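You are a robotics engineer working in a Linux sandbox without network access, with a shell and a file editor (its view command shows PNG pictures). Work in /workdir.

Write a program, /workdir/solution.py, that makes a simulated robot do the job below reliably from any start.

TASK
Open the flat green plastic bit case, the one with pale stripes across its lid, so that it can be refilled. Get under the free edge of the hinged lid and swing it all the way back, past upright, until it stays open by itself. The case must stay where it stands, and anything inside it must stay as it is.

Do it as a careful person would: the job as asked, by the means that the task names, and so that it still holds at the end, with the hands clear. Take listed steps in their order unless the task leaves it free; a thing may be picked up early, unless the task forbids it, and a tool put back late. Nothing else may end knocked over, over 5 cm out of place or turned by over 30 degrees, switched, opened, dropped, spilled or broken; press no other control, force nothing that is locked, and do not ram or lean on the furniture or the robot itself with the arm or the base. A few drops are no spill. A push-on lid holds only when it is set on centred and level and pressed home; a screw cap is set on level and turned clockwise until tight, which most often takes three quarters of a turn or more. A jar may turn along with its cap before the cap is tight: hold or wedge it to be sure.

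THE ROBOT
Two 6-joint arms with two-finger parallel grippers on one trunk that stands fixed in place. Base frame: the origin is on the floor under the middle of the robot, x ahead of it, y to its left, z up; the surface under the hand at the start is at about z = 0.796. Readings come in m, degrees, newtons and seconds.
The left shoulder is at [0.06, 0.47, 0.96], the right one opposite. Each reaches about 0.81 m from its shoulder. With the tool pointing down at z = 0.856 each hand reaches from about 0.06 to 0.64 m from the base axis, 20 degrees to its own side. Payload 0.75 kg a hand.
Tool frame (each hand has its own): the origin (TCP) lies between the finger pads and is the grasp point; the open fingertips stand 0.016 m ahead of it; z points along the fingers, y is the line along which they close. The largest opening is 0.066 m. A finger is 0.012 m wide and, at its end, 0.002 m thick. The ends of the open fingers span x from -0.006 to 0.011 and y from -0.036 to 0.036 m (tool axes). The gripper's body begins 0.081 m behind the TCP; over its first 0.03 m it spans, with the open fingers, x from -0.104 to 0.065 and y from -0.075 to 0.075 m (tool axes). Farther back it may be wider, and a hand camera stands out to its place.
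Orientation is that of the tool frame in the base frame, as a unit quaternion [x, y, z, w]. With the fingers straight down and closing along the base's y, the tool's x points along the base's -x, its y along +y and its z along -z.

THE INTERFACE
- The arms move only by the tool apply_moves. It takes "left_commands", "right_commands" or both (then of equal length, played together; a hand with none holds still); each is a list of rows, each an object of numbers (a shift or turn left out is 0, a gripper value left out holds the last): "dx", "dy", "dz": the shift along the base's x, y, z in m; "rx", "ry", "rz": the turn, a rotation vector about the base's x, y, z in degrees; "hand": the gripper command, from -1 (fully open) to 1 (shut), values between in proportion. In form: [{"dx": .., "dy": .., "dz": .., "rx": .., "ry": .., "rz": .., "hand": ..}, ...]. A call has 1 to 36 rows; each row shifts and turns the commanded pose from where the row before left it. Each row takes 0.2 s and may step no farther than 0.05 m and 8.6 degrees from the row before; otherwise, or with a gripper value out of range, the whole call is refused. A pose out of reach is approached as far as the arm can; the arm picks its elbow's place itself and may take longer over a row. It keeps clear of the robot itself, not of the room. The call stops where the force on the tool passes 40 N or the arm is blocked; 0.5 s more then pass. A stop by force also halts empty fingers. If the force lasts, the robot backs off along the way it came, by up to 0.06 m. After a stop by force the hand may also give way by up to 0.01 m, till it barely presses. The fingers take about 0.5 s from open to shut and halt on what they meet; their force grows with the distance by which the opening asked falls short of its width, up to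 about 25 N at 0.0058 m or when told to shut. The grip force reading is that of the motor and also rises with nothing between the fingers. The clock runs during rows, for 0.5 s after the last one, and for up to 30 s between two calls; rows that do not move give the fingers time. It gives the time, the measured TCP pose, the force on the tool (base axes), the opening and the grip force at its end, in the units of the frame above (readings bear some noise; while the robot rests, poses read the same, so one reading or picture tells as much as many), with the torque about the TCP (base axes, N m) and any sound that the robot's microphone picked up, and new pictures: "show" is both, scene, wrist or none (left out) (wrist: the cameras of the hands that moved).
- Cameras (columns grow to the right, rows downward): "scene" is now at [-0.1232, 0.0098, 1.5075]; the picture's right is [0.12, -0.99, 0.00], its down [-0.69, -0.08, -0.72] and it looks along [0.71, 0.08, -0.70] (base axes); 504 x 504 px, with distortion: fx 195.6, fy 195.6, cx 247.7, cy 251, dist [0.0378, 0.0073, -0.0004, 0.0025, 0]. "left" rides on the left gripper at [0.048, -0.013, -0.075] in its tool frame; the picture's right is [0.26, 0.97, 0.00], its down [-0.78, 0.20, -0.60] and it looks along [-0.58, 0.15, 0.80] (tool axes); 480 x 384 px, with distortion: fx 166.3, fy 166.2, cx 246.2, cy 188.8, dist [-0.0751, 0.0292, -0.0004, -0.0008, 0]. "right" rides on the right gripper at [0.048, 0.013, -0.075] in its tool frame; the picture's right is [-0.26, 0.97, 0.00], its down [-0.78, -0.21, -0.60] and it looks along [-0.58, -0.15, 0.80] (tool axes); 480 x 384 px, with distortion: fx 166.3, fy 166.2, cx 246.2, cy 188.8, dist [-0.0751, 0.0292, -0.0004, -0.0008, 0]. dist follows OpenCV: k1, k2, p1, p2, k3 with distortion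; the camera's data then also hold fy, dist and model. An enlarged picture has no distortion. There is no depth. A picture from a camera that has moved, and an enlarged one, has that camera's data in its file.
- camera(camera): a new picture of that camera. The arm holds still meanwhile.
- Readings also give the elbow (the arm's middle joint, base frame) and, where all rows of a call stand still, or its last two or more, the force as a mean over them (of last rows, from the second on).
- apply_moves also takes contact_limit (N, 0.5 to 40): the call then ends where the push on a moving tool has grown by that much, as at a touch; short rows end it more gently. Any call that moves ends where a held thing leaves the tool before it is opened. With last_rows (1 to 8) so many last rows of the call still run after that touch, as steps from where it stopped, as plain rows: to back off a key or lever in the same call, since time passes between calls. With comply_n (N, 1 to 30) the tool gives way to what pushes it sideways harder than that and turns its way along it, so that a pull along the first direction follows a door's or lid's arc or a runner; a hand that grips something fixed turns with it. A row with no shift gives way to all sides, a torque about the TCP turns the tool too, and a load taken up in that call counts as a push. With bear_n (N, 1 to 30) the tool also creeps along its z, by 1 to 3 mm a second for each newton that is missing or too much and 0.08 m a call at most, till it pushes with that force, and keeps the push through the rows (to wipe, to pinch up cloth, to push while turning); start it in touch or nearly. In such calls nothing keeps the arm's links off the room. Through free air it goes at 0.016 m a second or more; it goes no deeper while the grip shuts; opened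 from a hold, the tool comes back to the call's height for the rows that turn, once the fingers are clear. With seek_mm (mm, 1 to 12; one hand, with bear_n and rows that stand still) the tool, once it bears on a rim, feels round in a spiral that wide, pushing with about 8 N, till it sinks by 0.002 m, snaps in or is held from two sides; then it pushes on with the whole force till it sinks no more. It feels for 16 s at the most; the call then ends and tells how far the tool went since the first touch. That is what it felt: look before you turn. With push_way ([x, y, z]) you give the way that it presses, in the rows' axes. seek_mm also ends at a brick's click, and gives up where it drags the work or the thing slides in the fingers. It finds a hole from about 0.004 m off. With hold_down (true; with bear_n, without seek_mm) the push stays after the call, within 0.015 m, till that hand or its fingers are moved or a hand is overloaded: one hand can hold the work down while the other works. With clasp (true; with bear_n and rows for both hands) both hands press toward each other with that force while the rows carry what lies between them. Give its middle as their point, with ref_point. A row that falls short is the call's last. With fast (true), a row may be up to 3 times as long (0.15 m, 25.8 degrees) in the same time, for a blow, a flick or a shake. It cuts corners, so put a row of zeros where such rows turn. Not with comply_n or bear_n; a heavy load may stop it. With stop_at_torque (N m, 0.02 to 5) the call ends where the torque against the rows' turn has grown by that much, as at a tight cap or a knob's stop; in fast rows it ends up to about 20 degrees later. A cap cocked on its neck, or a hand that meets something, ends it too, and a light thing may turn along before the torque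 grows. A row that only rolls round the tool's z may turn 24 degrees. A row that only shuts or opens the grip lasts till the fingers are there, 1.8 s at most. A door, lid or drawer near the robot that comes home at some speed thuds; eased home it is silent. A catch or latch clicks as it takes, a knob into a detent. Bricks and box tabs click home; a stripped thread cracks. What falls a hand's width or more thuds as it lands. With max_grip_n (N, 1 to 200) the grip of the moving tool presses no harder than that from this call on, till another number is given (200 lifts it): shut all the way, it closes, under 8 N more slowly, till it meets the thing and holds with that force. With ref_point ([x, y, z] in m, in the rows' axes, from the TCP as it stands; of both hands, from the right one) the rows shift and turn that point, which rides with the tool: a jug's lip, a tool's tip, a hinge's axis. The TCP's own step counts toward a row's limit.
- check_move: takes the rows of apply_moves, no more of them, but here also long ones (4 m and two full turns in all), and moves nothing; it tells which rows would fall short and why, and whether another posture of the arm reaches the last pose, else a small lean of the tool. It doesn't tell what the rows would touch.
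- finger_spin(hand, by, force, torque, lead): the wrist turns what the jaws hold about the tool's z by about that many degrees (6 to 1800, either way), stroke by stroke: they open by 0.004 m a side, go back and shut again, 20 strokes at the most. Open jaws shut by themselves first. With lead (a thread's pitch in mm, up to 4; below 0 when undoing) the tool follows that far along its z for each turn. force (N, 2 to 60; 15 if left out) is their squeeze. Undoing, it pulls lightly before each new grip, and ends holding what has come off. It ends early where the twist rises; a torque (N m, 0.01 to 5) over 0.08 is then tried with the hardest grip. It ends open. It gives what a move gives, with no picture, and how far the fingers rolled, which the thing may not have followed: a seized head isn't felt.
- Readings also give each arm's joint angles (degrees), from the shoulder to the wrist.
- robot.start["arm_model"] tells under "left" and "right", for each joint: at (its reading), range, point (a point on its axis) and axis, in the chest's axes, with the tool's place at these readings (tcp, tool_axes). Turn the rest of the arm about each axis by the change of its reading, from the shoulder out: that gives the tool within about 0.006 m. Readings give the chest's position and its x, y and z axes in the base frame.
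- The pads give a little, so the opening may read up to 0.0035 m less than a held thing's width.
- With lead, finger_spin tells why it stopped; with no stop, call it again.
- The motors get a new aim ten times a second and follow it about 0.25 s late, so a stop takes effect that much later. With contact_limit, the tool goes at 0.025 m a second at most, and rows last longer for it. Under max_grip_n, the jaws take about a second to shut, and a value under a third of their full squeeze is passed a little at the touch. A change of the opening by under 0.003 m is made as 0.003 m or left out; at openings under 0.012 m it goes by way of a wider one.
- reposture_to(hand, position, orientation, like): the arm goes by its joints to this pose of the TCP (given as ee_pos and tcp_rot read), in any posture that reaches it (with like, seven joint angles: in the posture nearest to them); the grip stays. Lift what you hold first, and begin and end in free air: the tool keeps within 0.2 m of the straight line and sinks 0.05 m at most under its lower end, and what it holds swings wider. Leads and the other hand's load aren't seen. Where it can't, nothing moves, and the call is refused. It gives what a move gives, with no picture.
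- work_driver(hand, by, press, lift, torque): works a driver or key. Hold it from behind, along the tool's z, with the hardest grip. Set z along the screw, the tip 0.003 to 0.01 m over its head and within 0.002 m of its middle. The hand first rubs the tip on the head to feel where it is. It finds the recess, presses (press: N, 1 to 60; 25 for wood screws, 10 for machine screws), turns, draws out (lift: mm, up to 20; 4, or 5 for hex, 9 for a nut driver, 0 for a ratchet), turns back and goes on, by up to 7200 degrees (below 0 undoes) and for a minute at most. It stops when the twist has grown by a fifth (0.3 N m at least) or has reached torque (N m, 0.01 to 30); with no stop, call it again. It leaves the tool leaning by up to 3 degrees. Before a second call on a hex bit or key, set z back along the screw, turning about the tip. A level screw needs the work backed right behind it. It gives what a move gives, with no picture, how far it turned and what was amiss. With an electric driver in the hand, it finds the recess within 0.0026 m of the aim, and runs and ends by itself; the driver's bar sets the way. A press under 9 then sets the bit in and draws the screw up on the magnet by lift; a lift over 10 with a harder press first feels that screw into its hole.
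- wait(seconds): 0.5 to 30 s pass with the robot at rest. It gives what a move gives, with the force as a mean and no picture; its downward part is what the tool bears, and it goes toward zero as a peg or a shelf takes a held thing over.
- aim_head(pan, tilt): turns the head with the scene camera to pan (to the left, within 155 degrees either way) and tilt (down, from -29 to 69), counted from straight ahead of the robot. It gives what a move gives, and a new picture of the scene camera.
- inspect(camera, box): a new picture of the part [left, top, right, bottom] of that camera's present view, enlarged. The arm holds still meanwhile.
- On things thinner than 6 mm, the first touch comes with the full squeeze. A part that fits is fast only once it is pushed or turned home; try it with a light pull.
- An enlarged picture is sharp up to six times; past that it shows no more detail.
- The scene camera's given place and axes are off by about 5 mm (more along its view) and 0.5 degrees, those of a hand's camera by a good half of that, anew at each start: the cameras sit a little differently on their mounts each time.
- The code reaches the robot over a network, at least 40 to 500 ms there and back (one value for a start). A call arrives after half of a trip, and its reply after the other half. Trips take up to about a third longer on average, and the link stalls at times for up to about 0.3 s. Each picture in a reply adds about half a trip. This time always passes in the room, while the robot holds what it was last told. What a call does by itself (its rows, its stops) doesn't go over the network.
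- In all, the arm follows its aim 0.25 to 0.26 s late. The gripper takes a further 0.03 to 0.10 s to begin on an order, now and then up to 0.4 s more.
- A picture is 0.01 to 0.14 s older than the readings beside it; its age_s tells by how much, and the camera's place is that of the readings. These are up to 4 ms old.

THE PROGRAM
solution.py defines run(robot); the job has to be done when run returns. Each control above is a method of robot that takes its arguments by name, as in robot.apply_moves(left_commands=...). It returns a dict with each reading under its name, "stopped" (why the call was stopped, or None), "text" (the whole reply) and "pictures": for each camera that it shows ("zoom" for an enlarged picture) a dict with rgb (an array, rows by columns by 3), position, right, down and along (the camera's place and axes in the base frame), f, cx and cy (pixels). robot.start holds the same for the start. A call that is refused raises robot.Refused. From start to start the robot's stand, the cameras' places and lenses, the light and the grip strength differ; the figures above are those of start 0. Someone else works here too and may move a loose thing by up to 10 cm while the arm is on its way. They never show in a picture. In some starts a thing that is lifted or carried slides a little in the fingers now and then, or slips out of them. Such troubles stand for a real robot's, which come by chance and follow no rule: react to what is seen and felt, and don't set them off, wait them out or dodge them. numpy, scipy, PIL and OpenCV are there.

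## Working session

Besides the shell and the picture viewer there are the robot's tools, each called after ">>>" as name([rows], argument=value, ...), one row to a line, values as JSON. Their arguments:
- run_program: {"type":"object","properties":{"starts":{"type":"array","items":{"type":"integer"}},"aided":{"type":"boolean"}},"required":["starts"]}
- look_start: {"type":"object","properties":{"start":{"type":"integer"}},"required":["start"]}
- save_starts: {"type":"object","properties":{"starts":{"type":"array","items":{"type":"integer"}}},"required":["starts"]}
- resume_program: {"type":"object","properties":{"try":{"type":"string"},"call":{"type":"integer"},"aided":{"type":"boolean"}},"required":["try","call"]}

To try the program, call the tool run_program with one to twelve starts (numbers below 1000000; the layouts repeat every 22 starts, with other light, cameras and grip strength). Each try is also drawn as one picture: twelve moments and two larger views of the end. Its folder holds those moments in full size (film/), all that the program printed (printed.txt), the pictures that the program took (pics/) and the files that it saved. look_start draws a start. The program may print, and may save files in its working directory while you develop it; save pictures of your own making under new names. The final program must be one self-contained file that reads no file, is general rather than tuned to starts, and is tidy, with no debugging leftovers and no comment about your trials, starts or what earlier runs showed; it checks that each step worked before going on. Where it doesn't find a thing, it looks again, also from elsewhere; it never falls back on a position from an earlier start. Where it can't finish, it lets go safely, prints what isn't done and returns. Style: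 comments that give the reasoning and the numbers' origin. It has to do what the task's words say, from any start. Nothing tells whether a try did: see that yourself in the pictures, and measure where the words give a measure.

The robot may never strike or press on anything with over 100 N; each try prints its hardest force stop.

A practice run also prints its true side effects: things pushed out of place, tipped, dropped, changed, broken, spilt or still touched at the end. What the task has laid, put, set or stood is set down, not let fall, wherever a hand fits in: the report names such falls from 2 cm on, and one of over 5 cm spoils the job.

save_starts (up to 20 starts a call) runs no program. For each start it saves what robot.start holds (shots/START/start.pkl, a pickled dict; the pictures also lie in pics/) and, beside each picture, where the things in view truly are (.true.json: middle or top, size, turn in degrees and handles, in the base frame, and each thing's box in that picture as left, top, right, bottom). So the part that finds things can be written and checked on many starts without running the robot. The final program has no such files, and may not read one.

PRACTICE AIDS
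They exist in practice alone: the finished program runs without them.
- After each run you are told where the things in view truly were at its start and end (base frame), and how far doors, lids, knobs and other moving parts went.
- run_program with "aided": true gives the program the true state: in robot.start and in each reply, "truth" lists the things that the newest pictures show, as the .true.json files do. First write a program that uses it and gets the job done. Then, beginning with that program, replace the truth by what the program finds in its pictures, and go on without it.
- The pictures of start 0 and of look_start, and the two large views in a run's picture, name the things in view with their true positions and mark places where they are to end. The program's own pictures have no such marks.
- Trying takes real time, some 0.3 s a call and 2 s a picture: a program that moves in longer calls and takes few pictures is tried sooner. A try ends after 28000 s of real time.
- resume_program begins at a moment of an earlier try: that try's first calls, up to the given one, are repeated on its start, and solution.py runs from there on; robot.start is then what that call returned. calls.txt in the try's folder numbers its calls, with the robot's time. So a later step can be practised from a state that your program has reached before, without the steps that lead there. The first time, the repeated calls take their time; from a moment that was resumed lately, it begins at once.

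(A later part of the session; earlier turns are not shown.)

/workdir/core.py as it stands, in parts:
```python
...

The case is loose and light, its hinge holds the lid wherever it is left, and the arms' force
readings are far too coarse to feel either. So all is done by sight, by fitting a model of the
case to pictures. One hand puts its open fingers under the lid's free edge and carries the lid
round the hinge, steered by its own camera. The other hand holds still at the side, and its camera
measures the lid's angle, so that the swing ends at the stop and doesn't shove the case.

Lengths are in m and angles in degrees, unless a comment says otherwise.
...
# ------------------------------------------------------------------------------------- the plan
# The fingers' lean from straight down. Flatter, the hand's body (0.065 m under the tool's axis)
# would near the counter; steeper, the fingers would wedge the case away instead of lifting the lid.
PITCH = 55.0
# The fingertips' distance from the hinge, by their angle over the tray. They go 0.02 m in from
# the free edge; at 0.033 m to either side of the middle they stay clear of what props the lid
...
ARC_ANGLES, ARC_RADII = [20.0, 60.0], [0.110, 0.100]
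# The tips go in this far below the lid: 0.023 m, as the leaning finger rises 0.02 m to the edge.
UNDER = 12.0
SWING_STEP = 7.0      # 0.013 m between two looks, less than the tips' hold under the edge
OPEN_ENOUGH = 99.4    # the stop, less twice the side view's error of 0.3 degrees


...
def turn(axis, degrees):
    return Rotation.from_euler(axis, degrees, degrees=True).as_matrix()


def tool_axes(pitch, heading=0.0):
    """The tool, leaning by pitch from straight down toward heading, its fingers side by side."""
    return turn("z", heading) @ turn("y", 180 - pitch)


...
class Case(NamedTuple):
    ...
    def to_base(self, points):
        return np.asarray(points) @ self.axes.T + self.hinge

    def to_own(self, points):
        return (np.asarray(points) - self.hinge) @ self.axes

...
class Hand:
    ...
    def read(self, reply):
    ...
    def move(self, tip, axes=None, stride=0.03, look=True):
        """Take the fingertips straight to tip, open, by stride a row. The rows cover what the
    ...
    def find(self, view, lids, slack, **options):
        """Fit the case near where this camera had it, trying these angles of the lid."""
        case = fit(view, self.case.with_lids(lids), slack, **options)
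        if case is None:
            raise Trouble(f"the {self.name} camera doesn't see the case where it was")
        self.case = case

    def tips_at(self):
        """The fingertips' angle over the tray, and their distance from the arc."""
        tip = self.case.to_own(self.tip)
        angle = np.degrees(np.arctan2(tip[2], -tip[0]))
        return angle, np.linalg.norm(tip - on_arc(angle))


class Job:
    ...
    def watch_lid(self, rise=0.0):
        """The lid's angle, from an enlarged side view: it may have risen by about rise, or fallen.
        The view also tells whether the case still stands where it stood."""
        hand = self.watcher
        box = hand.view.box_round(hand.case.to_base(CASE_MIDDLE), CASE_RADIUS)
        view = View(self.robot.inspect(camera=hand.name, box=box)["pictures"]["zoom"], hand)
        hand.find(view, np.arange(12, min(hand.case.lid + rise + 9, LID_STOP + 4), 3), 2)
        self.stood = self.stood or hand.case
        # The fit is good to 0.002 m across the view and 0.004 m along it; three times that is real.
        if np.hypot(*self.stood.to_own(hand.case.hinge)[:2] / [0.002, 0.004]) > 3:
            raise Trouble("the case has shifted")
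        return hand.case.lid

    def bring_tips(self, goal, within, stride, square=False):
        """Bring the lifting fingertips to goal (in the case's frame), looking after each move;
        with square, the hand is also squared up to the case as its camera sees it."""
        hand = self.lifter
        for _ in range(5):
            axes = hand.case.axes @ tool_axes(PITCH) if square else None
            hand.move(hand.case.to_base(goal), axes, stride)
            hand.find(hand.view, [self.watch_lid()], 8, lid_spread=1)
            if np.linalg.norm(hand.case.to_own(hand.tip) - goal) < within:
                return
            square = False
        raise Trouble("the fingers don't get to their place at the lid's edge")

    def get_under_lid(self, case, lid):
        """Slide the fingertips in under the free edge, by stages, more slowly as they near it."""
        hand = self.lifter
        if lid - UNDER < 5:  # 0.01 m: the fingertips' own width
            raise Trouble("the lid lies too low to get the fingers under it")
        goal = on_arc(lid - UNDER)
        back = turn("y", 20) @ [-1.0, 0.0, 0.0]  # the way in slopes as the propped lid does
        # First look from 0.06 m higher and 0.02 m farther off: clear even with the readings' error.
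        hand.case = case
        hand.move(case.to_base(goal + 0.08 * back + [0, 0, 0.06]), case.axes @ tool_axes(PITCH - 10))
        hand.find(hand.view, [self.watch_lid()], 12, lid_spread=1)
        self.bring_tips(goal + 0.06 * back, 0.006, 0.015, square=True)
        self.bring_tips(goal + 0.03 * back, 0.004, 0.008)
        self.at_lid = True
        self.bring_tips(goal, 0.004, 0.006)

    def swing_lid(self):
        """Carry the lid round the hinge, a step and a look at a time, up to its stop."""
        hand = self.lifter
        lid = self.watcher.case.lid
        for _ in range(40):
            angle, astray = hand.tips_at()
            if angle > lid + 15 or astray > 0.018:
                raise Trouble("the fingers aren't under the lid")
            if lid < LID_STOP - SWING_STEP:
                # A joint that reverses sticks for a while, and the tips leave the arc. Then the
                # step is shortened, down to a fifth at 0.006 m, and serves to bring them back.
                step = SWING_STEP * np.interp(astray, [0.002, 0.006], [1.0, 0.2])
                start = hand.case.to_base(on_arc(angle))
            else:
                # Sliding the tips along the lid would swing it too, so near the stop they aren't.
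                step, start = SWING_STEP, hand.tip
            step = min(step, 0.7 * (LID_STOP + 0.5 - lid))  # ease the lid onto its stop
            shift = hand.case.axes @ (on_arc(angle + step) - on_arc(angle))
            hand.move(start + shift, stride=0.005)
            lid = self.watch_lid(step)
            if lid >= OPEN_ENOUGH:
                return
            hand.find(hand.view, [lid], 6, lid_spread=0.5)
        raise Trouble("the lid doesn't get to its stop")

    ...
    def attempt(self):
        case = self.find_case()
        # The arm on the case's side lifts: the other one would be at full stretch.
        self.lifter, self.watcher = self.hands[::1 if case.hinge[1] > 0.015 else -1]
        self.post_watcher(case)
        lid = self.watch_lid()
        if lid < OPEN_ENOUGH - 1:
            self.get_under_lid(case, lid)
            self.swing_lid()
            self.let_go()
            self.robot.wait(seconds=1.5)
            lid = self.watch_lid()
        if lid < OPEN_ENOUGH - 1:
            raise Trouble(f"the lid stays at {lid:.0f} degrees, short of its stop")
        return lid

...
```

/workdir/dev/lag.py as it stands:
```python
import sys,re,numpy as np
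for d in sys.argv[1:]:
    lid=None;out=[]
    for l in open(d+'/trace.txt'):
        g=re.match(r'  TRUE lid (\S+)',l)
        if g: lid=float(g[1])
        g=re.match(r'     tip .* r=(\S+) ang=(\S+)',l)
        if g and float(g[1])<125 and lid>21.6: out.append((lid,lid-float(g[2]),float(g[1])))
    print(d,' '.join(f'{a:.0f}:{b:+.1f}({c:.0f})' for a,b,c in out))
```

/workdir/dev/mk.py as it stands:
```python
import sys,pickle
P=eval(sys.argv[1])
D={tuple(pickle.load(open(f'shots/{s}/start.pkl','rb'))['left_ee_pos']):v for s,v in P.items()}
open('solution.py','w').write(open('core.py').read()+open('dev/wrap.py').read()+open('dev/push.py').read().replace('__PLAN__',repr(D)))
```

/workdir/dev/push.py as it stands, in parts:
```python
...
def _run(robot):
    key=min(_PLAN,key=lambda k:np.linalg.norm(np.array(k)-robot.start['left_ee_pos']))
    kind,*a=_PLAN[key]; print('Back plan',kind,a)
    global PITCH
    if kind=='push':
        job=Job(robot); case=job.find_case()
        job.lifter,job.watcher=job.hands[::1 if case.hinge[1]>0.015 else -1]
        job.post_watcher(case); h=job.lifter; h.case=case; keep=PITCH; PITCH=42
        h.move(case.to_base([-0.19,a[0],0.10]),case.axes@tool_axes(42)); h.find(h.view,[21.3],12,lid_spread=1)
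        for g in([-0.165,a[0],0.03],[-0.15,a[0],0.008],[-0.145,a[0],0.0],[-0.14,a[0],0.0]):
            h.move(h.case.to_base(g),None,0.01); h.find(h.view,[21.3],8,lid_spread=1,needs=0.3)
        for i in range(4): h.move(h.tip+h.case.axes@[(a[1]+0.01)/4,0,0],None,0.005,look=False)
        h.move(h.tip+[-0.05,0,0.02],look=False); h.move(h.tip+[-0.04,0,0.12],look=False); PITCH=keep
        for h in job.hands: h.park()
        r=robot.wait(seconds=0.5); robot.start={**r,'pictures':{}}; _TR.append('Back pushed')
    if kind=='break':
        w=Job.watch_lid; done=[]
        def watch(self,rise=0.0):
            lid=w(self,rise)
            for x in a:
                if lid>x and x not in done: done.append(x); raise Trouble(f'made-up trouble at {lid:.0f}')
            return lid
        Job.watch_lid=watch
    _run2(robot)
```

>>> run_program(starts=[2], aided=true)

```text
start 2: the program ran to its end; ended at 15 s after 120 calls; force stops 0; side effects: none; picture: runs/011_start2/film.png
truly, at the start (base frame, m): bit case lid middle [0.354, -0.002, 0.845], turned to 21.3 degrees (shut 0.0, open 100.0); solder spool middle [0.342, 0.013, 0.822], turned -90.0 degrees; green bit case middle [0.35, 0.0, 0.805], turned -90.0 degrees; black test probe middle [0.483, -0.199, 0.802], turned 91.0 degrees; red test probe middle [0.519, -0.214, 0.802], turned 87.0 degrees; soldering iron cord middle [0.523, 0.253, 0.805]; blue rag middle [0.579, 0.23, 0.81], its own corners [[0.61, 0.292, 0.797], [0.694, 0.174, 0.817], [0.592, 0.205, 0.834], [0.475, 0.336, 0.8]], 27% lying open; cream power strip middle [0.659, 0.103, 0.813], turned -147.0 degrees; soldering iron plug middle [0.712, 0.134, 0.823], turned -147.0 degrees; teal soldering iron middle [0.669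, 0.35, 0.815], turned 0.0 degrees
truly, at the end (base frame, m): bit case lid middle [0.354, -0.002, 0.845], turned to 21.3 degrees (shut 0.0, open 100.0); solder spool middle [0.342, 0.013, 0.822], turned -90.0 degrees; green bit case middle [0.35, 0.0, 0.805], turned -90.0 degrees; black test probe middle [0.483, -0.199, 0.802], turned 91.0 degrees; red test probe middle [0.519, -0.214, 0.802], turned 87.0 degrees; soldering iron cord middle [0.523, 0.253, 0.805]; blue rag middle [0.579, 0.23, 0.81], its own corners [[0.61, 0.292, 0.797], [0.694, 0.174, 0.817], [0.592, 0.205, 0.834], [0.475, 0.336, 0.8]], 27% lying open; cream power strip middle [0.659, 0.103, 0.813], turned -147.0 degrees; soldering iron plug middle [0.712, 0.134, 0.823], turned -147.0 degrees; teal soldering iron middle [0.669, 0.35, 0.815], turned 0.0 degrees
truly, parts that move: bit case lid turns from 0 (shut) to 100 (open) degrees: 21.3 at the start, 21.3 to 21.3 on the way, 21.3 at the end
right 50 [-35, -35, -26, -57]
right 55 [-26, -26, -16, -57]
right 60 [-16, -16, -7, -44]
left 50 [-35, -35, -26, -57]
left 55 [-26, -26, -16, -57]
left 60 [-16, -16, -7, -44]
every row is in reach
left hand would fall short: row 2 (row 2: the arm would meet the robot's body; short by 0.004 m and 0.0 degrees; another posture of the arm reaches the last pose)
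```

```bash
cd /workdir && python3 - <<'E'
s=open('core.py').read()
a='''        back = turn("y", 20) @ [-1.0, 0.0, 0.0]  # the way in slopes as the propped lid does
'''
b='''        # The way in slopes less than the fingers do, but enough to keep the hand's body high.
        back = turn("y", 30) @ [-1.0, 0.0, 0.0]
'''
assert a in s; s=s.replace(a,b)
a='''        # First look from 0.06 m higher and 0.02 m farther off: clear even with the readings' error.
        hand.case = case
        hand.move(case.to_base(goal + 0.08 * back + [0, 0, 0.06]), case.axes @ tool_axes(PITCH - 10))
'''
b='''        # First look from 0.09 m off and 0.05 m over that way: clear even with the readings' error.
        hand.case = case
        hand.move(case.to_base(goal + 0.09 * back + [0, 0, 0.05]), case.axes @ tool_axes(45))
'''
assert a in s; s=s.replace(a,b)
open('core.py','w').write(s)
p=open('dev/push.py').read()
p=p.replace("    global PITCH\n","    global PITCH,UNDER\n    if kind=='pitch': PITCH,UNDER=a\n")
open('dev/push.py','w').write(p)
E
python3 dev/mk.py "{14:('pitch',42,15),10:('pitch',42,15),15:('pitch',42,15),20:('pitch',50,13),22:('pitch',50,13),18:('pitch',50,13)}" && python3 -c "import solution"
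```

```text
(no output)
```

>>> run_program(starts=[14,10,15,20,22,18], aided=true)

```text
start 14: the program ran to its end; ended at 80 s after 53 calls; force stops 0; side effects: none; picture: runs/012_start14/film.png
truly, at the start (base frame, m): bit case lid middle [0.354, -0.002, 0.845], turned to 21.3 degrees (shut 0.0, open 100.0); solder spool middle [0.342, 0.013, 0.822], turned -90.0 degrees; green bit case middle [0.35, 0.0, 0.805], turned -90.0 degrees; black test probe middle [0.483, -0.199, 0.802], turned 91.0 degrees; red test probe middle [0.519, -0.214, 0.802], turned 87.0 degrees; soldering iron cord middle [0.523, 0.253, 0.805]; blue rag middle [0.579, 0.23, 0.81], its own corners [[0.61, 0.292, 0.797], [0.694, 0.174, 0.817], [0.592, 0.205, 0.834], [0.475, 0.336, 0.8]], 27% lying open; cream power strip middle [0.659, 0.103, 0.813], turned -147.0 degrees; soldering iron plug middle [0.712, 0.134, 0.823], turned -147.0 degrees; teal soldering iron middle [0.669, 0.35, 0.815], turned 0.0 degrees
truly, at the end (base frame, m): bit case lid middle [0.433, -0.001, 0.881], turned to 100.0 degrees (shut 0.0, open 100.0); black test probe middle [0.483, -0.199, 0.802], turned 91.0 degrees; soldering iron cord middle [0.523, 0.253, 0.805]; red test probe middle [0.519, -0.214, 0.802], turned 87.0 degrees; solder spool middle [0.343, 0.012, 0.822], turned -90.0 degrees; green bit case middle [0.351, 0.0, 0.805], turned -90.0 degrees; blue rag middle [0.579, 0.23, 0.81], its own corners [[0.61, 0.292, 0.797], [0.694, 0.174, 0.817], [0.592, 0.205, 0.834], [0.475, 0.336, 0.8]], 27% lying open; blackened glass fuse middle [0.555, 0.449, 0.799], turned -91.0 degrees; black test lead middle [0.488, -0.508, 0.799]; blue test lead middle [0.515,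 -0.513, 0.799]; teal soldering iron middle [0.669, 0.35, 0.815], turned 0.0 degrees
truly, parts that move: bit case lid turns from 0 (shut) to 100 (open) degrees: 21.3 at the start, 21.3 to 100 on the way, 100 at the end
Back plan pitch [42, 15]
Done: the lid stands open by itself at 100 degrees.

start 10: the program ran to its end; ended at 91 s after 53 calls; force stops 0; side effects: none; picture: runs/012_start10/film.png
truly, at the start (base frame, m): bit case lid middle [0.354, 0.048, 0.845], turned to 21.3 degrees (shut 0.0, open 100.0); solder spool middle [0.342, 0.063, 0.822], turned -90.0 degrees; green bit case middle [0.35, 0.05, 0.805], turned -90.0 degrees; black test probe middle [0.483, -0.149, 0.802], turned 91.0 degrees; red test probe middle [0.519, -0.164, 0.802], turned 87.0 degrees; soldering iron cord middle [0.523, 0.303, 0.805]; blue rag middle [0.579, 0.28, 0.81], its own corners [[0.61, 0.342, 0.797], [0.694, 0.224, 0.817], [0.592, 0.255, 0.834], [0.475, 0.386, 0.8]], 27% lying open
truly, at the end (base frame, m): bit case lid middle [0.434, 0.048, 0.881], turned to 100.0 degrees (shut 0.0, open 100.0); solder spool middle [0.343, 0.063, 0.822], turned -90.0 degrees; black test probe middle [0.483, -0.149, 0.802], turned 91.0 degrees; soldering iron cord middle [0.523, 0.303, 0.805]; green bit case middle [0.351, 0.05, 0.805], turned -90.0 degrees; red test probe middle [0.519, -0.164, 0.802], turned 87.0 degrees; black test lead middle [0.488, -0.458, 0.799]; blue test lead middle [0.515, -0.463, 0.799]; blue rag middle [0.579, 0.28, 0.81], its own corners [[0.61, 0.342, 0.797], [0.694, 0.224, 0.817], [0.592, 0.255, 0.834], [0.475, 0.386, 0.8]], 27% lying open; blackened glass fuse middle [0.555, 0.499, 0.799], turned -91.0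 degrees
truly, parts that move: bit case lid turns from 0 (shut) to 100 (open) degrees: 21.3 at the start, 21.3 to 100 on the way, 100 at the end
Back plan pitch [42, 15]
Done: the lid stands open by itself at 100 degrees.

start 15: the program ran to its end; ended at 94 s after 55 calls; force stops 0; side effects: none; picture: runs/012_start15/film.png
truly, at the start (base frame, m): bit case lid middle [0.354, 0.048, 0.845], turned to 21.3 degrees (shut 0.0, open 100.0); solder spool middle [0.342, 0.063, 0.822], turned -90.0 degrees; green bit case middle [0.35, 0.05, 0.805], turned -90.0 degrees; soldering iron cord middle [0.523, 0.303, 0.805]; black test probe middle [0.483, -0.149, 0.802], turned 91.0 degrees; blue rag middle [0.579, 0.28, 0.81], its own corners [[0.61, 0.342, 0.797], [0.694, 0.224, 0.817], [0.592, 0.255, 0.834], [0.475, 0.386, 0.8]], 27% lying open; red test probe middle [0.519, -0.164, 0.802], turned 87.0 degrees; cream power strip middle [0.659, 0.153, 0.813], turned -147.0 degrees; teal soldering iron middle [0.669, 0.4, 0.815], turned 0.0 degrees
truly, at the end (base frame, m): bit case lid middle [0.433, 0.048, 0.881], turned to 99.5 degrees (shut 0.0, open 100.0); solder spool middle [0.344, 0.063, 0.822], turned -91.0 degrees; black test probe middle [0.483, -0.149, 0.802], turned 91.0 degrees; soldering iron cord middle [0.523, 0.303, 0.805]; green bit case middle [0.351, 0.051, 0.805], turned -91.0 degrees; red test probe middle [0.519, -0.164, 0.802], turned 87.0 degrees; black test lead middle [0.488, -0.458, 0.799]; blue test lead middle [0.515, -0.463, 0.799]; blue rag middle [0.579, 0.28, 0.81], its own corners [[0.61, 0.342, 0.797], [0.694, 0.224, 0.817], [0.592, 0.255, 0.834], [0.475, 0.386, 0.8]], 27% lying open; blackened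 glass fuse middle [0.555, 0.499, 0.799], turned -91.0 degrees
truly, parts that move: bit case lid turns from 0 (shut) to 100 (open) degrees: 21.3 at the start, 21.3 to 99.5 on the way, 99.5 at the end
Back plan pitch [42, 15]
Done: the lid stands open by itself at 100 degrees.

start 20: the program ran to its end; ended at 78 s after 57 calls; force stops 0; side effects: none; picture: runs/012_start20/film.png
truly, at the start (base frame, m): bit case lid middle [0.354, -0.002, 0.845], turned to 21.3 degrees (shut 0.0, open 100.0); solder spool middle [0.342, 0.013, 0.822], turned -90.0 degrees; green bit case middle [0.35, 0.0, 0.805], turned -90.0 degrees; black test probe middle [0.483, -0.199, 0.802], turned 91.0 degrees; red test probe middle [0.519, -0.214, 0.802], turned 87.0 degrees; soldering iron cord middle [0.523, 0.253, 0.805]; blue rag middle [0.579, 0.23, 0.81], its own corners [[0.61, 0.292, 0.797], [0.694, 0.174, 0.817], [0.592, 0.205, 0.834], [0.475, 0.336, 0.8]], 27% lying open; cream power strip middle [0.659, 0.103, 0.813], turned -147.0 degrees; soldering iron plug middle [0.712, 0.134, 0.823], turned -147.0 degrees
truly, at the end (base frame, m): bit case lid middle [0.433, -0.002, 0.881], turned to 100.0 degrees (shut 0.0, open 100.0); black test probe middle [0.483, -0.199, 0.802], turned 91.0 degrees; soldering iron cord middle [0.523, 0.253, 0.805]; red test probe middle [0.519, -0.214, 0.802], turned 87.0 degrees; solder spool middle [0.343, 0.013, 0.822], turned -90.0 degrees; green bit case middle [0.35, 0.0, 0.805], turned -90.0 degrees; blue rag middle [0.579, 0.23, 0.81], its own corners [[0.61, 0.292, 0.797], [0.694, 0.174, 0.817], [0.592, 0.205, 0.834], [0.475, 0.336, 0.8]], 27% lying open; black test lead middle [0.488, -0.508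, 0.799]; blue test lead middle [0.515, -0.513, 0.799]; teal soldering iron middle [0.669, 0.35, 0.815], turned 0.0 degrees
truly, parts that move: bit case lid turns from 0 (shut) to 100 (open) degrees: 21.3 at the start, 21.3 to 100 on the way, 100 at the end
Back plan pitch [50, 13]
Done: the lid stands open by itself at 100 degrees.

start 22: the program ran to its end; ended at 76 s after 53 calls; force stops 0; side effects: none; picture: runs/012_start22/film.png
truly, at the start (base frame, m): bit case lid middle [0.404, -0.002, 0.845], turned to 21.3 degrees (shut 0.0, open 100.0); solder spool middle [0.392, 0.013, 0.822], turned -90.0 degrees; green bit case middle [0.4, 0.0, 0.805], turned -90.0 degrees; black test probe middle [0.533, -0.199, 0.802], turned 91.0 degrees; red test probe middle [0.569, -0.214, 0.802], turned 87.0 degrees; soldering iron cord middle [0.573, 0.253, 0.805]; blue rag middle [0.629, 0.23, 0.81], its own corners [[0.66, 0.292, 0.797], [0.745, 0.174, 0.817], [0.642, 0.205, 0.834], [0.526, 0.336, 0.8]], 27% lying open
truly, at the end (base frame, m): bit case lid middle [0.483, -0.002, 0.881], turned to 99.8 degrees (shut 0.0, open 100.0); solder spool middle [0.393, 0.013, 0.822], turned -90.0 degrees; soldering iron cord middle [0.573, 0.253, 0.805]; black test probe middle [0.533, -0.199, 0.802], turned 91.0 degrees; green bit case middle [0.401, 0.0, 0.805], turned -90.0 degrees; red test probe middle [0.569, -0.214, 0.802], turned 87.0 degrees; blue rag middle [0.629, 0.23, 0.81], its own corners [[0.66, 0.292, 0.797], [0.745, 0.174, 0.817], [0.642, 0.205, 0.834], [0.526, 0.336, 0.8]], 27% lying open
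truly, parts that move: bit case lid turns from 0 (shut) to 100 (open) degrees: 21.3 at the start, 21.3 to 99.8 on the way, 99.8 at the end
Back plan pitch [50, 13]
Done: the lid stands open by itself at 100 degrees.

start 18: the program ran to its end; ended at 100 s after 55 calls; force stops 0; side effects: none; picture: runs/012_start18/film.png
truly, at the start (base frame, m): bit case lid middle [0.354, -0.002, 0.845], turned to 21.3 degrees (shut 0.0, open 100.0); solder spool middle [0.342, 0.013, 0.822], turned -90.0 degrees; green bit case middle [0.35, 0.0, 0.805], turned -90.0 degrees; black test probe middle [0.483, -0.199, 0.802], turned 91.0 degrees; red test probe middle [0.519, -0.214, 0.802], turned 87.0 degrees; soldering iron cord middle [0.523, 0.253, 0.805]; blue rag middle [0.579, 0.23, 0.81], its own corners [[0.61, 0.292, 0.797], [0.694, 0.174, 0.817], [0.592, 0.205, 0.834], [0.475, 0.336, 0.8]], 27% lying open; cream power strip middle [0.659, 0.103, 0.813], turned -147.0 degrees; soldering iron plug middle [0.712, 0.134, 0.823], turned -147.0 degrees; teal soldering iron middle [0.669, 0.35, 0.815], turned 0.0 degrees
truly, at the end (base frame, m): bit case lid middle [0.433, -0.002, 0.881], turned to 99.8 degrees (shut 0.0, open 100.0); soldering iron cord middle [0.523, 0.253, 0.805]; black test probe middle [0.483, -0.199, 0.802], turned 91.0 degrees; red test probe middle [0.519, -0.214, 0.802], turned 87.0 degrees; solder spool middle [0.343, 0.013, 0.822], turned -90.0 degrees; green bit case middle [0.35, 0.0, 0.805], turned -90.0 degrees; blue rag middle [0.579, 0.23, 0.81], its own corners [[0.61, 0.292, 0.797], [0.694, 0.174, 0.817], [0.592, 0.205, 0.834], [0.475, 0.336, 0.8]], 27% lying open; black test lead middle [0.488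, -0.508, 0.799]; blue test lead middle [0.515, -0.513, 0.799]; teal soldering iron middle [0.669, 0.35, 0.815], turned 0.0 degrees
truly, parts that move: bit case lid turns from 0 (shut) to 100 (open) degrees: 21.3 at the start, 21.3 to 99.8 on the way, 99.8 at the end
Back plan pitch [50, 13]
Done: the lid stands open by itself at 100 degrees.
```

```bash
cd /workdir && python3 dev/summ.py runs/012_start* | grep -v plan; python3 dev/lag.py runs/012_start*; for d in runs/012_start* runs/009_start*; do echo -n "${d#runs/} "; grep '     tip' $d/trace.txt | sed -n '3,9p' | sed 's/.*tip //; s/ r=.*//; s/\.[0-9]//g; s/ //g' | tr '\n' ' '; echo; done; for d in runs/012_start*; do grep TRUE $d/trace.txt | awk '{k=$4 $5 $7; if(k!=p) printf "%s:%s ",$3,k; p=k} END{print ""}'; done
```

```text
012_start10: lid 100.0 case0 [0.35 0.05] d [1. 0.] yaw 0 tiltmax 0 spool [0. 0.] scene:0.86 right:0.73 left:0.80 r 100-111 y 2 F 17 moves 26 est 100.0
012_start14: lid 100.0 case0 [0.35 0.  ] d [1. 0.] yaw 0 tiltmax 0 spool [ 0. -1.] scene:0.92 left:0.74 right:0.79 r 99-111 y 3 F 22 moves 26 est 99.9
012_start15: lid 99.5 case0 [0.35 0.05] d [1. 1.] yaw -1 tiltmax 0 spool [ 1. -1.] scene:0.87 right:0.74 left:0.79 r 94-110 y 3 F 21 moves 27 est 99.7
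012_start18: lid 99.8 case0 [0.35 0.  ] d [0. 0.] yaw 0 tiltmax 0 spool [1. 0.] scene:0.97 left:0.73 right:0.76 r 98-110 y 5 F 24 moves 27 est 99.8
012_start20: lid 100.0 case0 [0.35 0.  ] d [0. 0.] yaw 0 tiltmax 0 spool [1. 0.] scene:0.92 left:0.72 right:0.75 r 96-110 y 3 F 22 moves 28 est 100.0
012_start22: lid 99.8 case0 [0.4 0. ] d [1. 0.] yaw 0 tiltmax 0 spool [0. 0.] scene:0.96 left:0.70 right:0.77 r 100-110 y 3 F 22 moves 26 est 99.8
runs/012_start10 24:+15.2(110) 28:+12.5(111) 33:+10.7(110) 38:+9.5(108) 44:+8.7(105) 50:+7.2(104) 55:+6.1(104) 61:+4.5(101) 67:+2.4(104) 70:+1.5(103) 75:+0.6(105) 78:+0.1(104) 82:-0.8(101) 88:-2.2(100) 95:-2.5(100) 99:-2.7(101)
runs/012_start14 23:+15.1(109) 24:+15.5(108) 26:+13.4(109) 30:+10.6(109) 36:+9.1(109) 42:+7.8(106) 48:+6.9(104) 53:+5.6(102) 59:+3.9(102) 65:+2.2(104) 70:+0.8(104) 74:+0.6(108) 75:+0.2(102) 80:-1.2(99) 86:-2.4(100) 93:-2.7(99) 98:-2.7(99)
runs/012_start15 22:+15.7(109) 24:+15.4(108) 27:+12.5(110) 33:+9.9(110) 38:+9.1(107) 43:+8.1(105) 49:+6.9(104) 54:+5.7(102) 60:+4.1(100) 66:+2.1(103) 71:+0.4(104) 77:+0.4(109) 78:-0.3(106) 79:-1.0(102) 82:-2.7(94) 84:-2.6(99) 91:-3.4(100) 97:-3.6(100)
runs/012_start18 24:+11.2(109) 27:+10.0(110) 30:+8.9(109) 37:+7.2(108) 42:+6.3(105) 47:+5.0(104) 53:+3.5(102) 59:+2.0(100) 65:+0.9(104) 68:+0.0(104) 74:-0.6(105) 76:-0.8(106) 77:-1.8(102) 83:-2.1(99) 91:-2.2(101) 97:-2.2(98)
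runs/012_start20 23:+11.9(109) 28:+9.6(109) 33:+7.8(110) 39:+7.0(107) 44:+6.4(104) 50:+4.9(103) 56:+3.5(102) 62:+1.7(101) 68:+0.8(104) 71:-0.3(103) 76:-0.9(104) 82:-0.8(108) 83:-1.8(104) 86:-2.3(100) 92:-2.5(96) 96:-2.4(101) 99:-2.9(100)
runs/012_start22 22:+12.2(108) 24:+12.2(108) 27:+9.6(110) 33:+8.0(110) 38:+6.3(109) 45:+6.6(104) 50:+5.0(105) 54:+3.9(102) 60:+2.6(103) 66:+1.6(105) 70:+0.5(105) 74:-0.4(106) 77:-0.5(106) 78:-1.5(101) 85:-1.5(100) 92:-1.8(101) 97:-2.0(100)
012_start10 [-162,-3,45] [-134,-1,28] [-109,0,9] [-109,2,8] [-108,1,16] [-106,-1,29] [-101,-2,41] 
012_start14 [-164,0,44] [-136,-2,25] [-110,-2,10] [-107,1,14] [-107,-2,15] [-105,-0,24] [-102,0,37] 
012_start15 [-164,-2,41] [-135,1,25] [-109,1,10] [-108,0,12] [-107,2,16] [-105,-1,28] [-101,-0,42] 
012_start18 [-165,-0,44] [-134,-1,30] [-109,-5,13] [-108,2,16] [-106,-0,15] [-106,-2,23] [-104,-3,31] 
012_start20 [-163,2,45] [-134,0,33] [-107,-2,13] [-106,0,16] [-107,-2,16] [-107,-1,20] [-103,1,34] 
012_start22 [-156,-1,50] [-135,-3,29] [-108,1,18] [-106,-0,18] [-105,-1,21] [-105,0,33] [-99,0,46] 
009_start0 [-156,-4,38] [-164,-0,37] [-139,0,30] [-108,1,20] [-105,-0,20] [-106,-0,23] [-106,-0,35] 
009_start11 [-165,4,40] [-138,2,30] [-108,-3,15] [-108,-0,15] [-105,-3,15] [-106,-2,18] [-106,0,24] 
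009_start13 [-155,0,39] [-161,1,37] [-138,4,26] [-137,-1,28] [-107,-2,19] [-106,-0,19] [-107,-1,26] 
009_start16 [-159,0,37] [-137,-1,29] [-109,-1,18] [-105,0,20] [-106,-0,24] [-105,-0,35] [-98,1,47] 
009_start19 [-172,8,39] [-165,-1,32] [-164,-2,31] [-164,-4,32] [-164,-0,38] [-136,0,39] [-137,3,36] 
009_start23 [-161,-0,37] [-135,3,28] [-108,0,16] [-107,-0,17] [-106,-0,24] [-105,-1,38] [-97,-1,47] 
009_start3 [-170,2,31] [-164,-0,31] [-164,-2,31] [-164,-2,33] [-137,0,43] [-136,1,33] [-136,2,29] 
009_start6 [-156,1,37] [-163,1,34] [-140,-1,33] [-136,-0,27] [-108,2,18] [-105,-0,16] [-106,-0,20] 
21.3:[0.35,0.05,-90.0 21.3:[0.351,0.05,-90.0 
21.3:[0.35,0.0,-90.0 26.3:[0.351,0.0,-90.0 
21.3:[0.35,0.05,-90.0 24.1:[0.351,0.051,-91.0 27.3:[0.351,0.05,-91.0 37.9:[0.351,0.051,-91.0 
21.3:[0.35,0.0,-90.0 
21.3:[0.35,0.0,-90.0 
21.3:[0.4,0.0,-90.0 21.9:[0.401,0.0,-90.0 
```

```bash
cd /workdir && python3 - <<'E'
s=open('core.py').read()
def rep(a,b):
    global s
    assert s.count(a)==1,(s.count(a),a)
    s=s.replace(a,b)
rep('''The case is loose and light, its hinge holds the lid wherever it is left, and the arms' force
readings are far too coarse to feel either. So all is done by sight, by fitting a model of the
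case to pictures. One hand puts its open fingers under the lid's free edge and carries the lid
round the hinge, steered by its own camera. The other hand holds still at the side, and its camera
measures the lid's angle, so that the swing ends at the stop and doesn't shove the case.
''','''The hinge is stiff, so the lid has to be pushed right up to its stop; the case is loose and light,
so it mustn't be pushed any farther; and the arms' force readings are too coarse to feel either.
So all is done by sight, by fitting a model of the case to pictures. One hand puts its open fingers
under the lid's free edge and carries the lid round the hinge, steered by its own camera. The other
hand holds still at the side, and its camera tells the lid's angle and whether the case stays put.
''')
rep('''# The fingers' lean from straight down. Flatter, the hand's body (0.065 m under the tool's axis)
# would near the counter; steeper, the fingers would wedge the case away instead of lifting the lid.
PITCH = 55.0
''','''# The fingers' lean from straight down, by how far ahead the hinge is. The flatter they lie, the
# less they wedge the case away; at 55 degrees the hand's body (0.065 m under the tool's axis) is as
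# low as the tips. Near the robot that body must pass over its deck, and 50 gives it 0.01 m more.
PITCH_AHEAD, PITCHES = [0.42, 0.47], [50.0, 55.0]
''')
rep('''# The tips go in this far below the lid: 0.023 m, as the leaning finger rises 0.02 m to the edge.
UNDER = 12.0
''','''# The tips go in this far below the lid: 0.025 m, so that the sloping fingers just clear its edge.
UNDER = 13.0
''')
rep('''np.arange(12, min(''','''np.arange(0, min(''')
rep('''    def bring_tips(self, goal, within, stride, square=False):
        """Bring the lifting fingertips to goal (in the case's frame), looking after each move;
        with square, the hand is also squared up to the case as its camera sees it."""
        hand = self.lifter
        for _ in range(5):
            axes = hand.case.axes @ tool_axes(PITCH) if square else None
            hand.move(hand.case.to_base(goal), axes, stride)
            hand.find(hand.view, [self.watch_lid()], 8, lid_spread=1)
            if np.linalg.norm(hand.case.to_own(hand.tip) - goal) < within:
                return
            square = False
''','''    def bring_tips(self, goal, within, stride, axes=None):
        """Bring the lifting fingertips to goal (in the case's frame), looking after each move.
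        The first move also turns the tool to axes."""
        hand = self.lifter
        for _ in range(8):  # the joints' 0.022 m of slack alone can swallow six moves of 0.004 m
            hand.move(hand.case.to_base(goal), axes, stride)
            hand.find(hand.view, [self.watch_lid()], 8, lid_spread=1)
            if np.linalg.norm(hand.case.to_own(hand.tip) - goal) < within:
                return
            axes = None
''')
rep('''        self.bring_tips(goal + 0.06 * back, 0.006, 0.015, square=True)
''','''        square = hand.case.axes @ tool_axes(np.interp(case.hinge[0], PITCH_AHEAD, PITCHES))
        self.bring_tips(goal + 0.06 * back, 0.006, 0.015, square)
''')
rep('''OPEN_ENOUGH = 99.4    # the stop, less twice the side view's error of 0.3 degrees
''','''AT_STOP = 99.4        # the stop, less twice the side view's error of 0.3 degrees
OPEN_ENOUGH = 98.4    # a degree less for the final look, so that its noise starts no new attempt
''')
rep("            if lid >= OPEN_ENOUGH:\n","            if lid >= AT_STOP:\n")
s=s.replace("OPEN_ENOUGH - 1","OPEN_ENOUGH")
rep('''            angle, astray = hand.tips_at()
            if angle > lid + 15 or astray > 0.018:
''','''            angle, astray = hand.tips_at()
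            # 15 degrees is twice the lid's thickness; 0.018 m is nearly all the tips' hold.
            if angle > lid + 15 or astray > 0.018:
''')
rep('''            self.robot.wait(seconds=1.5)
''','''            self.robot.wait(seconds=1.5)  # time for the lid to fall, if it is going to
''')
open('core.py','w').write(s)
E
awk 'length>101{print FILENAME": "FNR": "length}' core.py; python3 -m pyflakes core.py 2>&1 | head; sed -n '1,72p' core.py; sed -n '/^def mount_error/,/^def by_overlap/p;/^# -* acting/,$p' core.py
```

```text
core.py: 307: 102
python3.13: No module named pyflakes
"""Open the green bit case.

The hinge is stiff, so the lid has to be pushed right up to its stop; the case is loose and light,
so it mustn't be pushed any farther; and the arms' force readings are too coarse to feel either.
So all is done by sight, by fitting a model of the case to pictures. One hand puts its open fingers
under the lid's free edge and carries the lid round the hinge, steered by its own camera. The other
hand holds still at the side, and its camera tells the lid's angle and whether the case stays put.

Lengths are in m and angles in degrees, unless a comment says otherwise.
"""
from typing import NamedTuple

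import cv2
import numpy as np
from scipy.spatial.transform import Rotation

# ------------------------------------------------------------------------------------- the case
# Its frame: the origin is the middle of the hinge, x runs from the free edge to the hinge, z is
# up. The blocks (on the lid?, green?, low corner, high corner) are in mm with the lid shut, as
# measured from close pictures of the 130 x 105 mm case. The lid's window is clear and left out.
BLOCKS = [
    (False, True, (-129.5, -52.5, -16.5), (-1.3, -50.5, -0.9)),   # the tray's four walls
    (False, True, (-129.5, 50.5, -16.5), (-1.3, 52.5, -0.9)),
    (False, True, (-129.5, -52.5, -16.5), (-127.5, 52.5, -0.9)),
    (False, True, (-3.3, -52.5, -16.5), (-1.3, 52.5, -0.9)),
    (False, False, (-127.5, -50.5, -16.5), (-3.3, 50.5, -12.5)),  # its dark floor
    (True, True, (-130.0, -52.3, 0.9), (-1.5, -47.4, 9.1)),       # the lid's four bars
    (True, True, (-130.0, 47.4, 0.9), (-1.5, 52.3, 9.1)),
    (True, True, (-129.4, -47.4, 0.9), (-120.4, 47.4, 9.1)),
    (True, True, (-5.7, -47.4, 0.9), (-1.5, 47.4, 9.1)),
    (True, True, (-133.3, -25.0, -2.1), (-129.0, 25.0, 5.0)),     # the tab on the free edge
    (True, True, (-72.9, -19.1, 9.1), (-58.0, 21.8, 9.6)),        # the label on the window
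    (True, False, (-102.0, -52.3, 9.1), (-76.5, 52.3, 9.6)),      # the pale stripes
    (True, False, (-44.0, -52.3, 9.1), (-15.0, 52.3, 9.6)),
    (True, False, (-9.0, -52.3, 9.1), (0.0, 52.3, 9.6)),
]
TRAY_MIDDLE = np.array([-0.065, 0.0, 0.0])
CASE_MIDDLE = np.array([-0.055, 0.0, 0.05])  # of the room that tray and lid take during the swing
CASE_RADIUS = 0.13                           # about that point
HINGE_Z = 0.796 + 0.018                      # the counter's given height and the tray's depth
LID_STOP = 100.0                             # the hinge goes no farther

# ------------------------------------------------------------------------------------ the robot
SIDE = {"left": 1, "right": -1}
TIP = np.array([0.0, 0.0, 0.016])            # the fingertips, in the tool frame (given)
# Points round one open finger, in the tool frame: their outline covers it in the hand's picture.
FINGER = np.array([(0.008, 0.032, 0.017), (-0.007, 0.032, 0.017), (0.008, 0.037, 0.017),
                   (0.021, 0.033, -0.035), (0.016, 0.056, -0.025), (-0.024, 0.032, -0.040),
                   (-0.020, 0.070, -0.045), (0.014, 0.090, -0.050), (-0.045, 0.035, -0.085)])
# The exact outline of that finger's last 0.026 m, as measured from the hand's pictures.
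FINGER_END = np.array([(0.0144, 0.0456, -0.010), (0.0094, 0.033, 0.016),
                       (-0.0009, 0.033, 0.016), (-0.0055, 0.033, -0.010)])

# ------------------------------------------------------------------------------------- the plan
# The fingers' lean from straight down, by how far ahead the hinge is. The flatter they lie, the
# less they wedge the case away; at 55 degrees the hand's body (0.065 m under the tool's axis) is as
# low as the tips. Near the robot that body must pass over its deck, and 50 gives it 0.01 m more.
PITCH_AHEAD, PITCHES = [0.42, 0.47], [50.0, 55.0]
# The fingertips' distance from the hinge, by their angle over the tray. They go 0.02 m in from
# the free edge; at 0.033 m to either side of the middle they stay clear of what props the lid
# there. Higher up they keep 0.02 m short of the lid's front bar, by which they would lift the case.
ARC_ANGLES, ARC_RADII = [20.0, 60.0], [0.110, 0.100]
# The tips go in this far below the lid: 0.025 m, so that the sloping fingers just clear its edge.
UNDER = 13.0
SWING_STEP = 7.0      # 0.013 m between two looks, less than the tips' hold under the edge
AT_STOP = 99.4        # the stop, less twice the side view's error of 0.3 degrees
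OPEN_ENOUGH = 98.4    # a degree less for the final look, so that its noise starts no new attempt


class Trouble(Exception):
    """A step didn't work; the hands back off and the job may be begun anew."""

def mount_error(view, tcp, axes):
    """How far a hand's camera sits off its given place, in the tool frame: the shift that lays
    the outline of the open, black fingers on the strongest borders. Also gives their contrast."""
    lines = [np.linspace(a, b, count + 2)[1:-1] * [1, side, 1] for side in (1, -1)
             for a, b, count in zip(FINGER_END, FINGER_END[1:], (20, 8, 20))]
    ways = [np.gradient(view.project(line @ axes.T + tcp), axis=0) * np.sign(line[0, 1])
            for line in lines]
    outward = np.vstack(ways) @ [[0, 1], [-1, 0]]
    outward /= np.linalg.norm(outward, axis=1, keepdims=True)
    points, error = np.vstack(lines), np.zeros(3)
    # Out to five times the given error of 3 mm, then finer. Here a mm is about 1.6 pixels.
    for reach, blur in ((0.016, 2.0), (0.003, 1.0)):
        errors = error + reach * np.mgrid[-1:1:17j, -1:1:17j, -1:1:17j].reshape(3, -1).T
        pixels = view.project((points - errors[:, None]).reshape(-1, 3) @ axes.T + tcp)
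        pixels = pixels.reshape(len(errors), -1, 2)
        light = cv2.GaussianBlur(view.light, (0, 0), blur)
        outside, inside = (cv2.remap(light, (pixels + step * outward).astype(np.float32), None,
                                     cv2.INTER_LINEAR) for step in (blur, -blur))
        contrast = (outside - inside).mean(1)
        error = errors[contrast.argmax()]
    return error, contrast.max()


def by_overlap(view, guesses, slack):
# --------------------------------------------------------------------------------------- acting
class Hand:
    """One arm and its camera, with the case as that camera has it.

    Hand and camera share the wrist's error of up to 0.02 m. A goal that is taken from this
    camera's fit is therefore right for this hand's readings, though both are off in the room.
    """

    def __init__(self, robot, name):
        self.robot, self.name, self.side = robot, name, SIDE[name]
        self.case = self.view = None
        # The camera's offset on its mount, from the picture that shows the fingers most clearly.
        # Against the counter their contrast is 0.2 to 0.4; clutter alone gives less than 0.15.
        self.mount, self.contrast = np.zeros(3), 0.15
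        self.read(robot.start)

    def read(self, reply):
        self.tcp = np.array(reply[f"{self.name}_ee_pos"])
        self.axes = Rotation.from_quat(reply[f"{self.name}_tcp_rot"]).as_matrix()
        if self.name in reply.get("pictures", {}):
            picture = reply["pictures"][self.name]
            mount, contrast = mount_error(View(picture), self.tcp, self.axes)
            if contrast > self.contrast:
                self.mount, self.contrast = mount, contrast
            self.view = View(picture, self)

    @property
    def tip(self):
        return self.tcp + self.axes @ TIP

    def move(self, tip, axes=None, stride=0.03, look=True):
        """Take the fingertips straight to tip, open, by stride a row. The rows cover what the
        readings still lack, so one move after another takes up the joints' slack."""
        axes = self.axes if axes is None else axes
        shift = tip - axes @ TIP - self.tcp
        spin = Rotation.from_matrix(axes @ self.axes.T).as_rotvec(degrees=True)
        count = int(min(35, 1 + max(np.linalg.norm(shift) / stride, np.linalg.norm(spin) / 7)))
        row = dict(zip(("dx", "dy", "dz", "rx", "ry", "rz"), (np.r_[shift, spin] / count).tolist()))
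        rows = [{**row, "hand": -1}] * count + [{"hand": -1}]  # the still row lets the arm catch up
        reply = self.robot.apply_moves(**{f"{self.name}_commands": rows},
                                       show="wrist" if look else "none")
        self.read(reply)
        if reply["stopped"]:
            raise Trouble(f"the {self.name} hand was stopped: {reply['stopped']}")

    def park(self):
        """High up and to its own side, where it hides nothing from the head's camera."""
        self.move(np.array([0.28, 0.28 * self.side, 1.05]), tool_axes(0), look=False)

    def find(self, view, lids, slack, **options):
        """Fit the case near where this camera had it, trying these angles of the lid."""
        case = fit(view, self.case.with_lids(lids), slack, **options)
        if case is None:
            raise Trouble(f"the {self.name} camera doesn't see the case where it was")
        self.case = case

    def tips_at(self):
        """The fingertips' angle over the tray, and their distance from the arc."""
        tip = self.case.to_own(self.tip)
        angle = np.degrees(np.arctan2(tip[2], -tip[0]))
        return angle, np.linalg.norm(tip - on_arc(angle))


class Job:
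    def __init__(self, robot):
        self.robot = robot
        self.hands = [Hand(robot, name) for name in SIDE]
        self.lifter = self.watcher = None
        self.stood = None    # the case as the watching camera first had it
        self.at_lid = False  # whether the fingers may be under the lid

    def spot_case(self, picture):
        """The case in a picture of the head's camera, at any heading and lid angle, or None."""
        view = View(picture)
        for place in green_spots(view):
            reply = self.robot.inspect(camera="scene", box=view.box_round(place, 0.15))
            guesses = []
            for heading in range(-180, 180, 15):
                axes = turn("z", heading)
                hinge = np.r_[place[:2], HINGE_Z] - axes @ TRAY_MIDDLE
                guesses += Case(axes, hinge, 0.0).with_lids([0, 20, 40, 60, 80, 100])
            case = fit(View(reply["pictures"]["zoom"]), guesses, 5, lid_spread=10, needs=0.6)
            if case is not None:
                return case
        return None

    def find_case(self):
        """Look for the case; failing that, with the hands out of the way and the head turned."""
        case = self.spot_case(self.robot.camera(camera="scene")["pictures"]["scene"])
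        if case is not None:
            return case
        for hand in self.hands:
            hand.park()
        for pan in (0, 30, -30):
            case = self.spot_case(self.robot.aim_head(pan=pan, tilt=50)["pictures"]["scene"])
            if case is not None:
                return case
        raise Trouble("the case is nowhere to be seen")

    def post_watcher(self, case):
        """Set the watching hand beside the case, so that it looks nearly along the hinge. From
        0.17 m aside it is clear of the other hand's body (0.075 m) and sees the case over its
        fingers."""
        hand = self.watcher
        hand.case, self.stood = case, None
        hand.move(case.to_base([-0.05, 0.17 * hand.side, 0.19]),
                  case.axes @ tool_axes(45, -90 * hand.side))
        hand.find(hand.view, [case.lid], 12)

    def watch_lid(self, rise=0.0):
        """The lid's angle, from an enlarged side view: it may have risen by about rise, or fallen.
        The view also tells whether the case still stands where it stood."""
        hand = self.watcher
        box = hand.view.box_round(hand.case.to_base(CASE_MIDDLE), CASE_RADIUS)
        view = View(self.robot.inspect(camera=hand.name, box=box)["pictures"]["zoom"], hand)
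        hand.find(view, np.arange(0, min(hand.case.lid + rise + 9, LID_STOP + 4), 3), 2)
        self.stood = self.stood or hand.case
        # The fit is good to 0.002 m across the view and 0.004 m along it; three times that is real.
        if np.hypot(*self.stood.to_own(hand.case.hinge)[:2] / [0.002, 0.004]) > 3:
            raise Trouble("the case has shifted")
        return hand.case.lid

    def bring_tips(self, goal, within, stride, axes=None):
        """Bring the lifting fingertips to goal (in the case's frame), looking after each move.
        The first move also turns the tool to axes."""
        hand = self.lifter
        for _ in range(8):  # the joints' 0.022 m of slack alone can swallow six moves of 0.004 m
            hand.move(hand.case.to_base(goal), axes, stride)
            hand.find(hand.view, [self.watch_lid()], 8, lid_spread=1)
            if np.linalg.norm(hand.case.to_own(hand.tip) - goal) < within:
                return
            axes = None
        raise Trouble("the fingers don't get to their place at the lid's edge")

    def get_under_lid(self, case, lid):
        """Slide the fingertips in under the free edge, by stages, more slowly as they near it."""
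        hand = self.lifter
        if lid - UNDER < 5:  # 0.01 m: the fingertips' own width
            raise Trouble("the lid lies too low to get the fingers under it")
        goal = on_arc(lid - UNDER)
        # The way in slopes less than the fingers do, but enough to keep the hand's body high.
        back = turn("y", 30) @ [-1.0, 0.0, 0.0]
        # First look from 0.09 m off and 0.05 m over that way: clear even with the readings' error.
        hand.case = case
        hand.move(case.to_base(goal + 0.09 * back + [0, 0, 0.05]), case.axes @ tool_axes(45))
        hand.find(hand.view, [self.watch_lid()], 12, lid_spread=1)
        square = hand.case.axes @ tool_axes(np.interp(case.hinge[0], PITCH_AHEAD, PITCHES))
        self.bring_tips(goal + 0.06 * back, 0.006, 0.015, square)
        self.bring_tips(goal + 0.03 * back, 0.004, 0.008)
        self.at_lid = True
        self.bring_tips(goal, 0.004, 0.006)

    def swing_lid(self):
        """Carry the lid round the hinge, a step and a look at a time, up to its stop."""
        hand = self.lifter
        lid = self.watcher.case.lid
        for _ in range(40):
            angle, astray = hand.tips_at()
            # 15 degrees is twice the lid's thickness; 0.018 m is nearly all the tips' hold.
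            if angle > lid + 15 or astray > 0.018:
                raise Trouble("the fingers aren't under the lid")
            if lid < LID_STOP - SWING_STEP:
                # A joint that reverses sticks for a while, and the tips leave the arc. Then the
                # step is shortened, down to a fifth at 0.006 m, and serves to bring them back.
                step = SWING_STEP * np.interp(astray, [0.002, 0.006], [1.0, 0.2])
                start = hand.case.to_base(on_arc(angle))
            else:
                # Sliding the tips along the lid would swing it too, so near the stop they aren't.
                step, start = SWING_STEP, hand.tip
            step = min(step, 0.7 * (LID_STOP + 0.5 - lid))  # ease the lid onto its stop
            shift = hand.case.axes @ (on_arc(angle + step) - on_arc(angle))
            hand.move(start + shift, stride=0.005)
            lid = self.watch_lid(step)
            if lid >= AT_STOP:
                return
            hand.find(hand.view, [lid], 6, lid_spread=0.5)
        raise Trouble("the lid doesn't get to its stop")

    def let_go(self):
        """Draw the fingers back, away from the lid's inside. As the joints reverse, the hand sags
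        by up to 0.025 m, so the way rises by as much."""
        if self.at_lid:
            hand = self.lifter
            self.at_lid = False
            hand.move(hand.tip + hand.case.axes @ [-0.09, 0.0, 0.05], stride=0.025, look=False)

    def attempt(self):
        case = self.find_case()
        # The arm on the case's side lifts: the other one would be at full stretch.
        self.lifter, self.watcher = self.hands[::1 if case.hinge[1] > 0.015 else -1]
        self.post_watcher(case)
        lid = self.watch_lid()
        if lid < OPEN_ENOUGH:
            self.get_under_lid(case, lid)
            self.swing_lid()
            self.let_go()
            self.robot.wait(seconds=1.5)  # time for the lid to fall, if it is going to
            lid = self.watch_lid()
        if lid < OPEN_ENOUGH:
            raise Trouble(f"the lid stays at {lid:.0f} degrees, short of its stop")
        return lid

    def clear_hands(self):
        for step in [self.let_go] + [hand.park for hand in self.hands]:
            try:
                step()
            except (Trouble, self.robot.Refused) as trouble:
                print(f"While clearing the hands: {trouble}.")


def run(robot):
    job = Job(robot)
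    for _ in range(4):  # someone may move the case meanwhile, so each attempt looks for it anew
        try:
            lid = job.attempt()
        except (Trouble, robot.Refused) as trouble:
            print(f"Backing off: {trouble}.")
            job.clear_hands()
        else:
            job.clear_hands()
            print(f"Done: the lid stands open by itself at {lid:.0f} degrees.")
            return
    print("Not done: the lid of the bit case isn't swung all the way back.")
```

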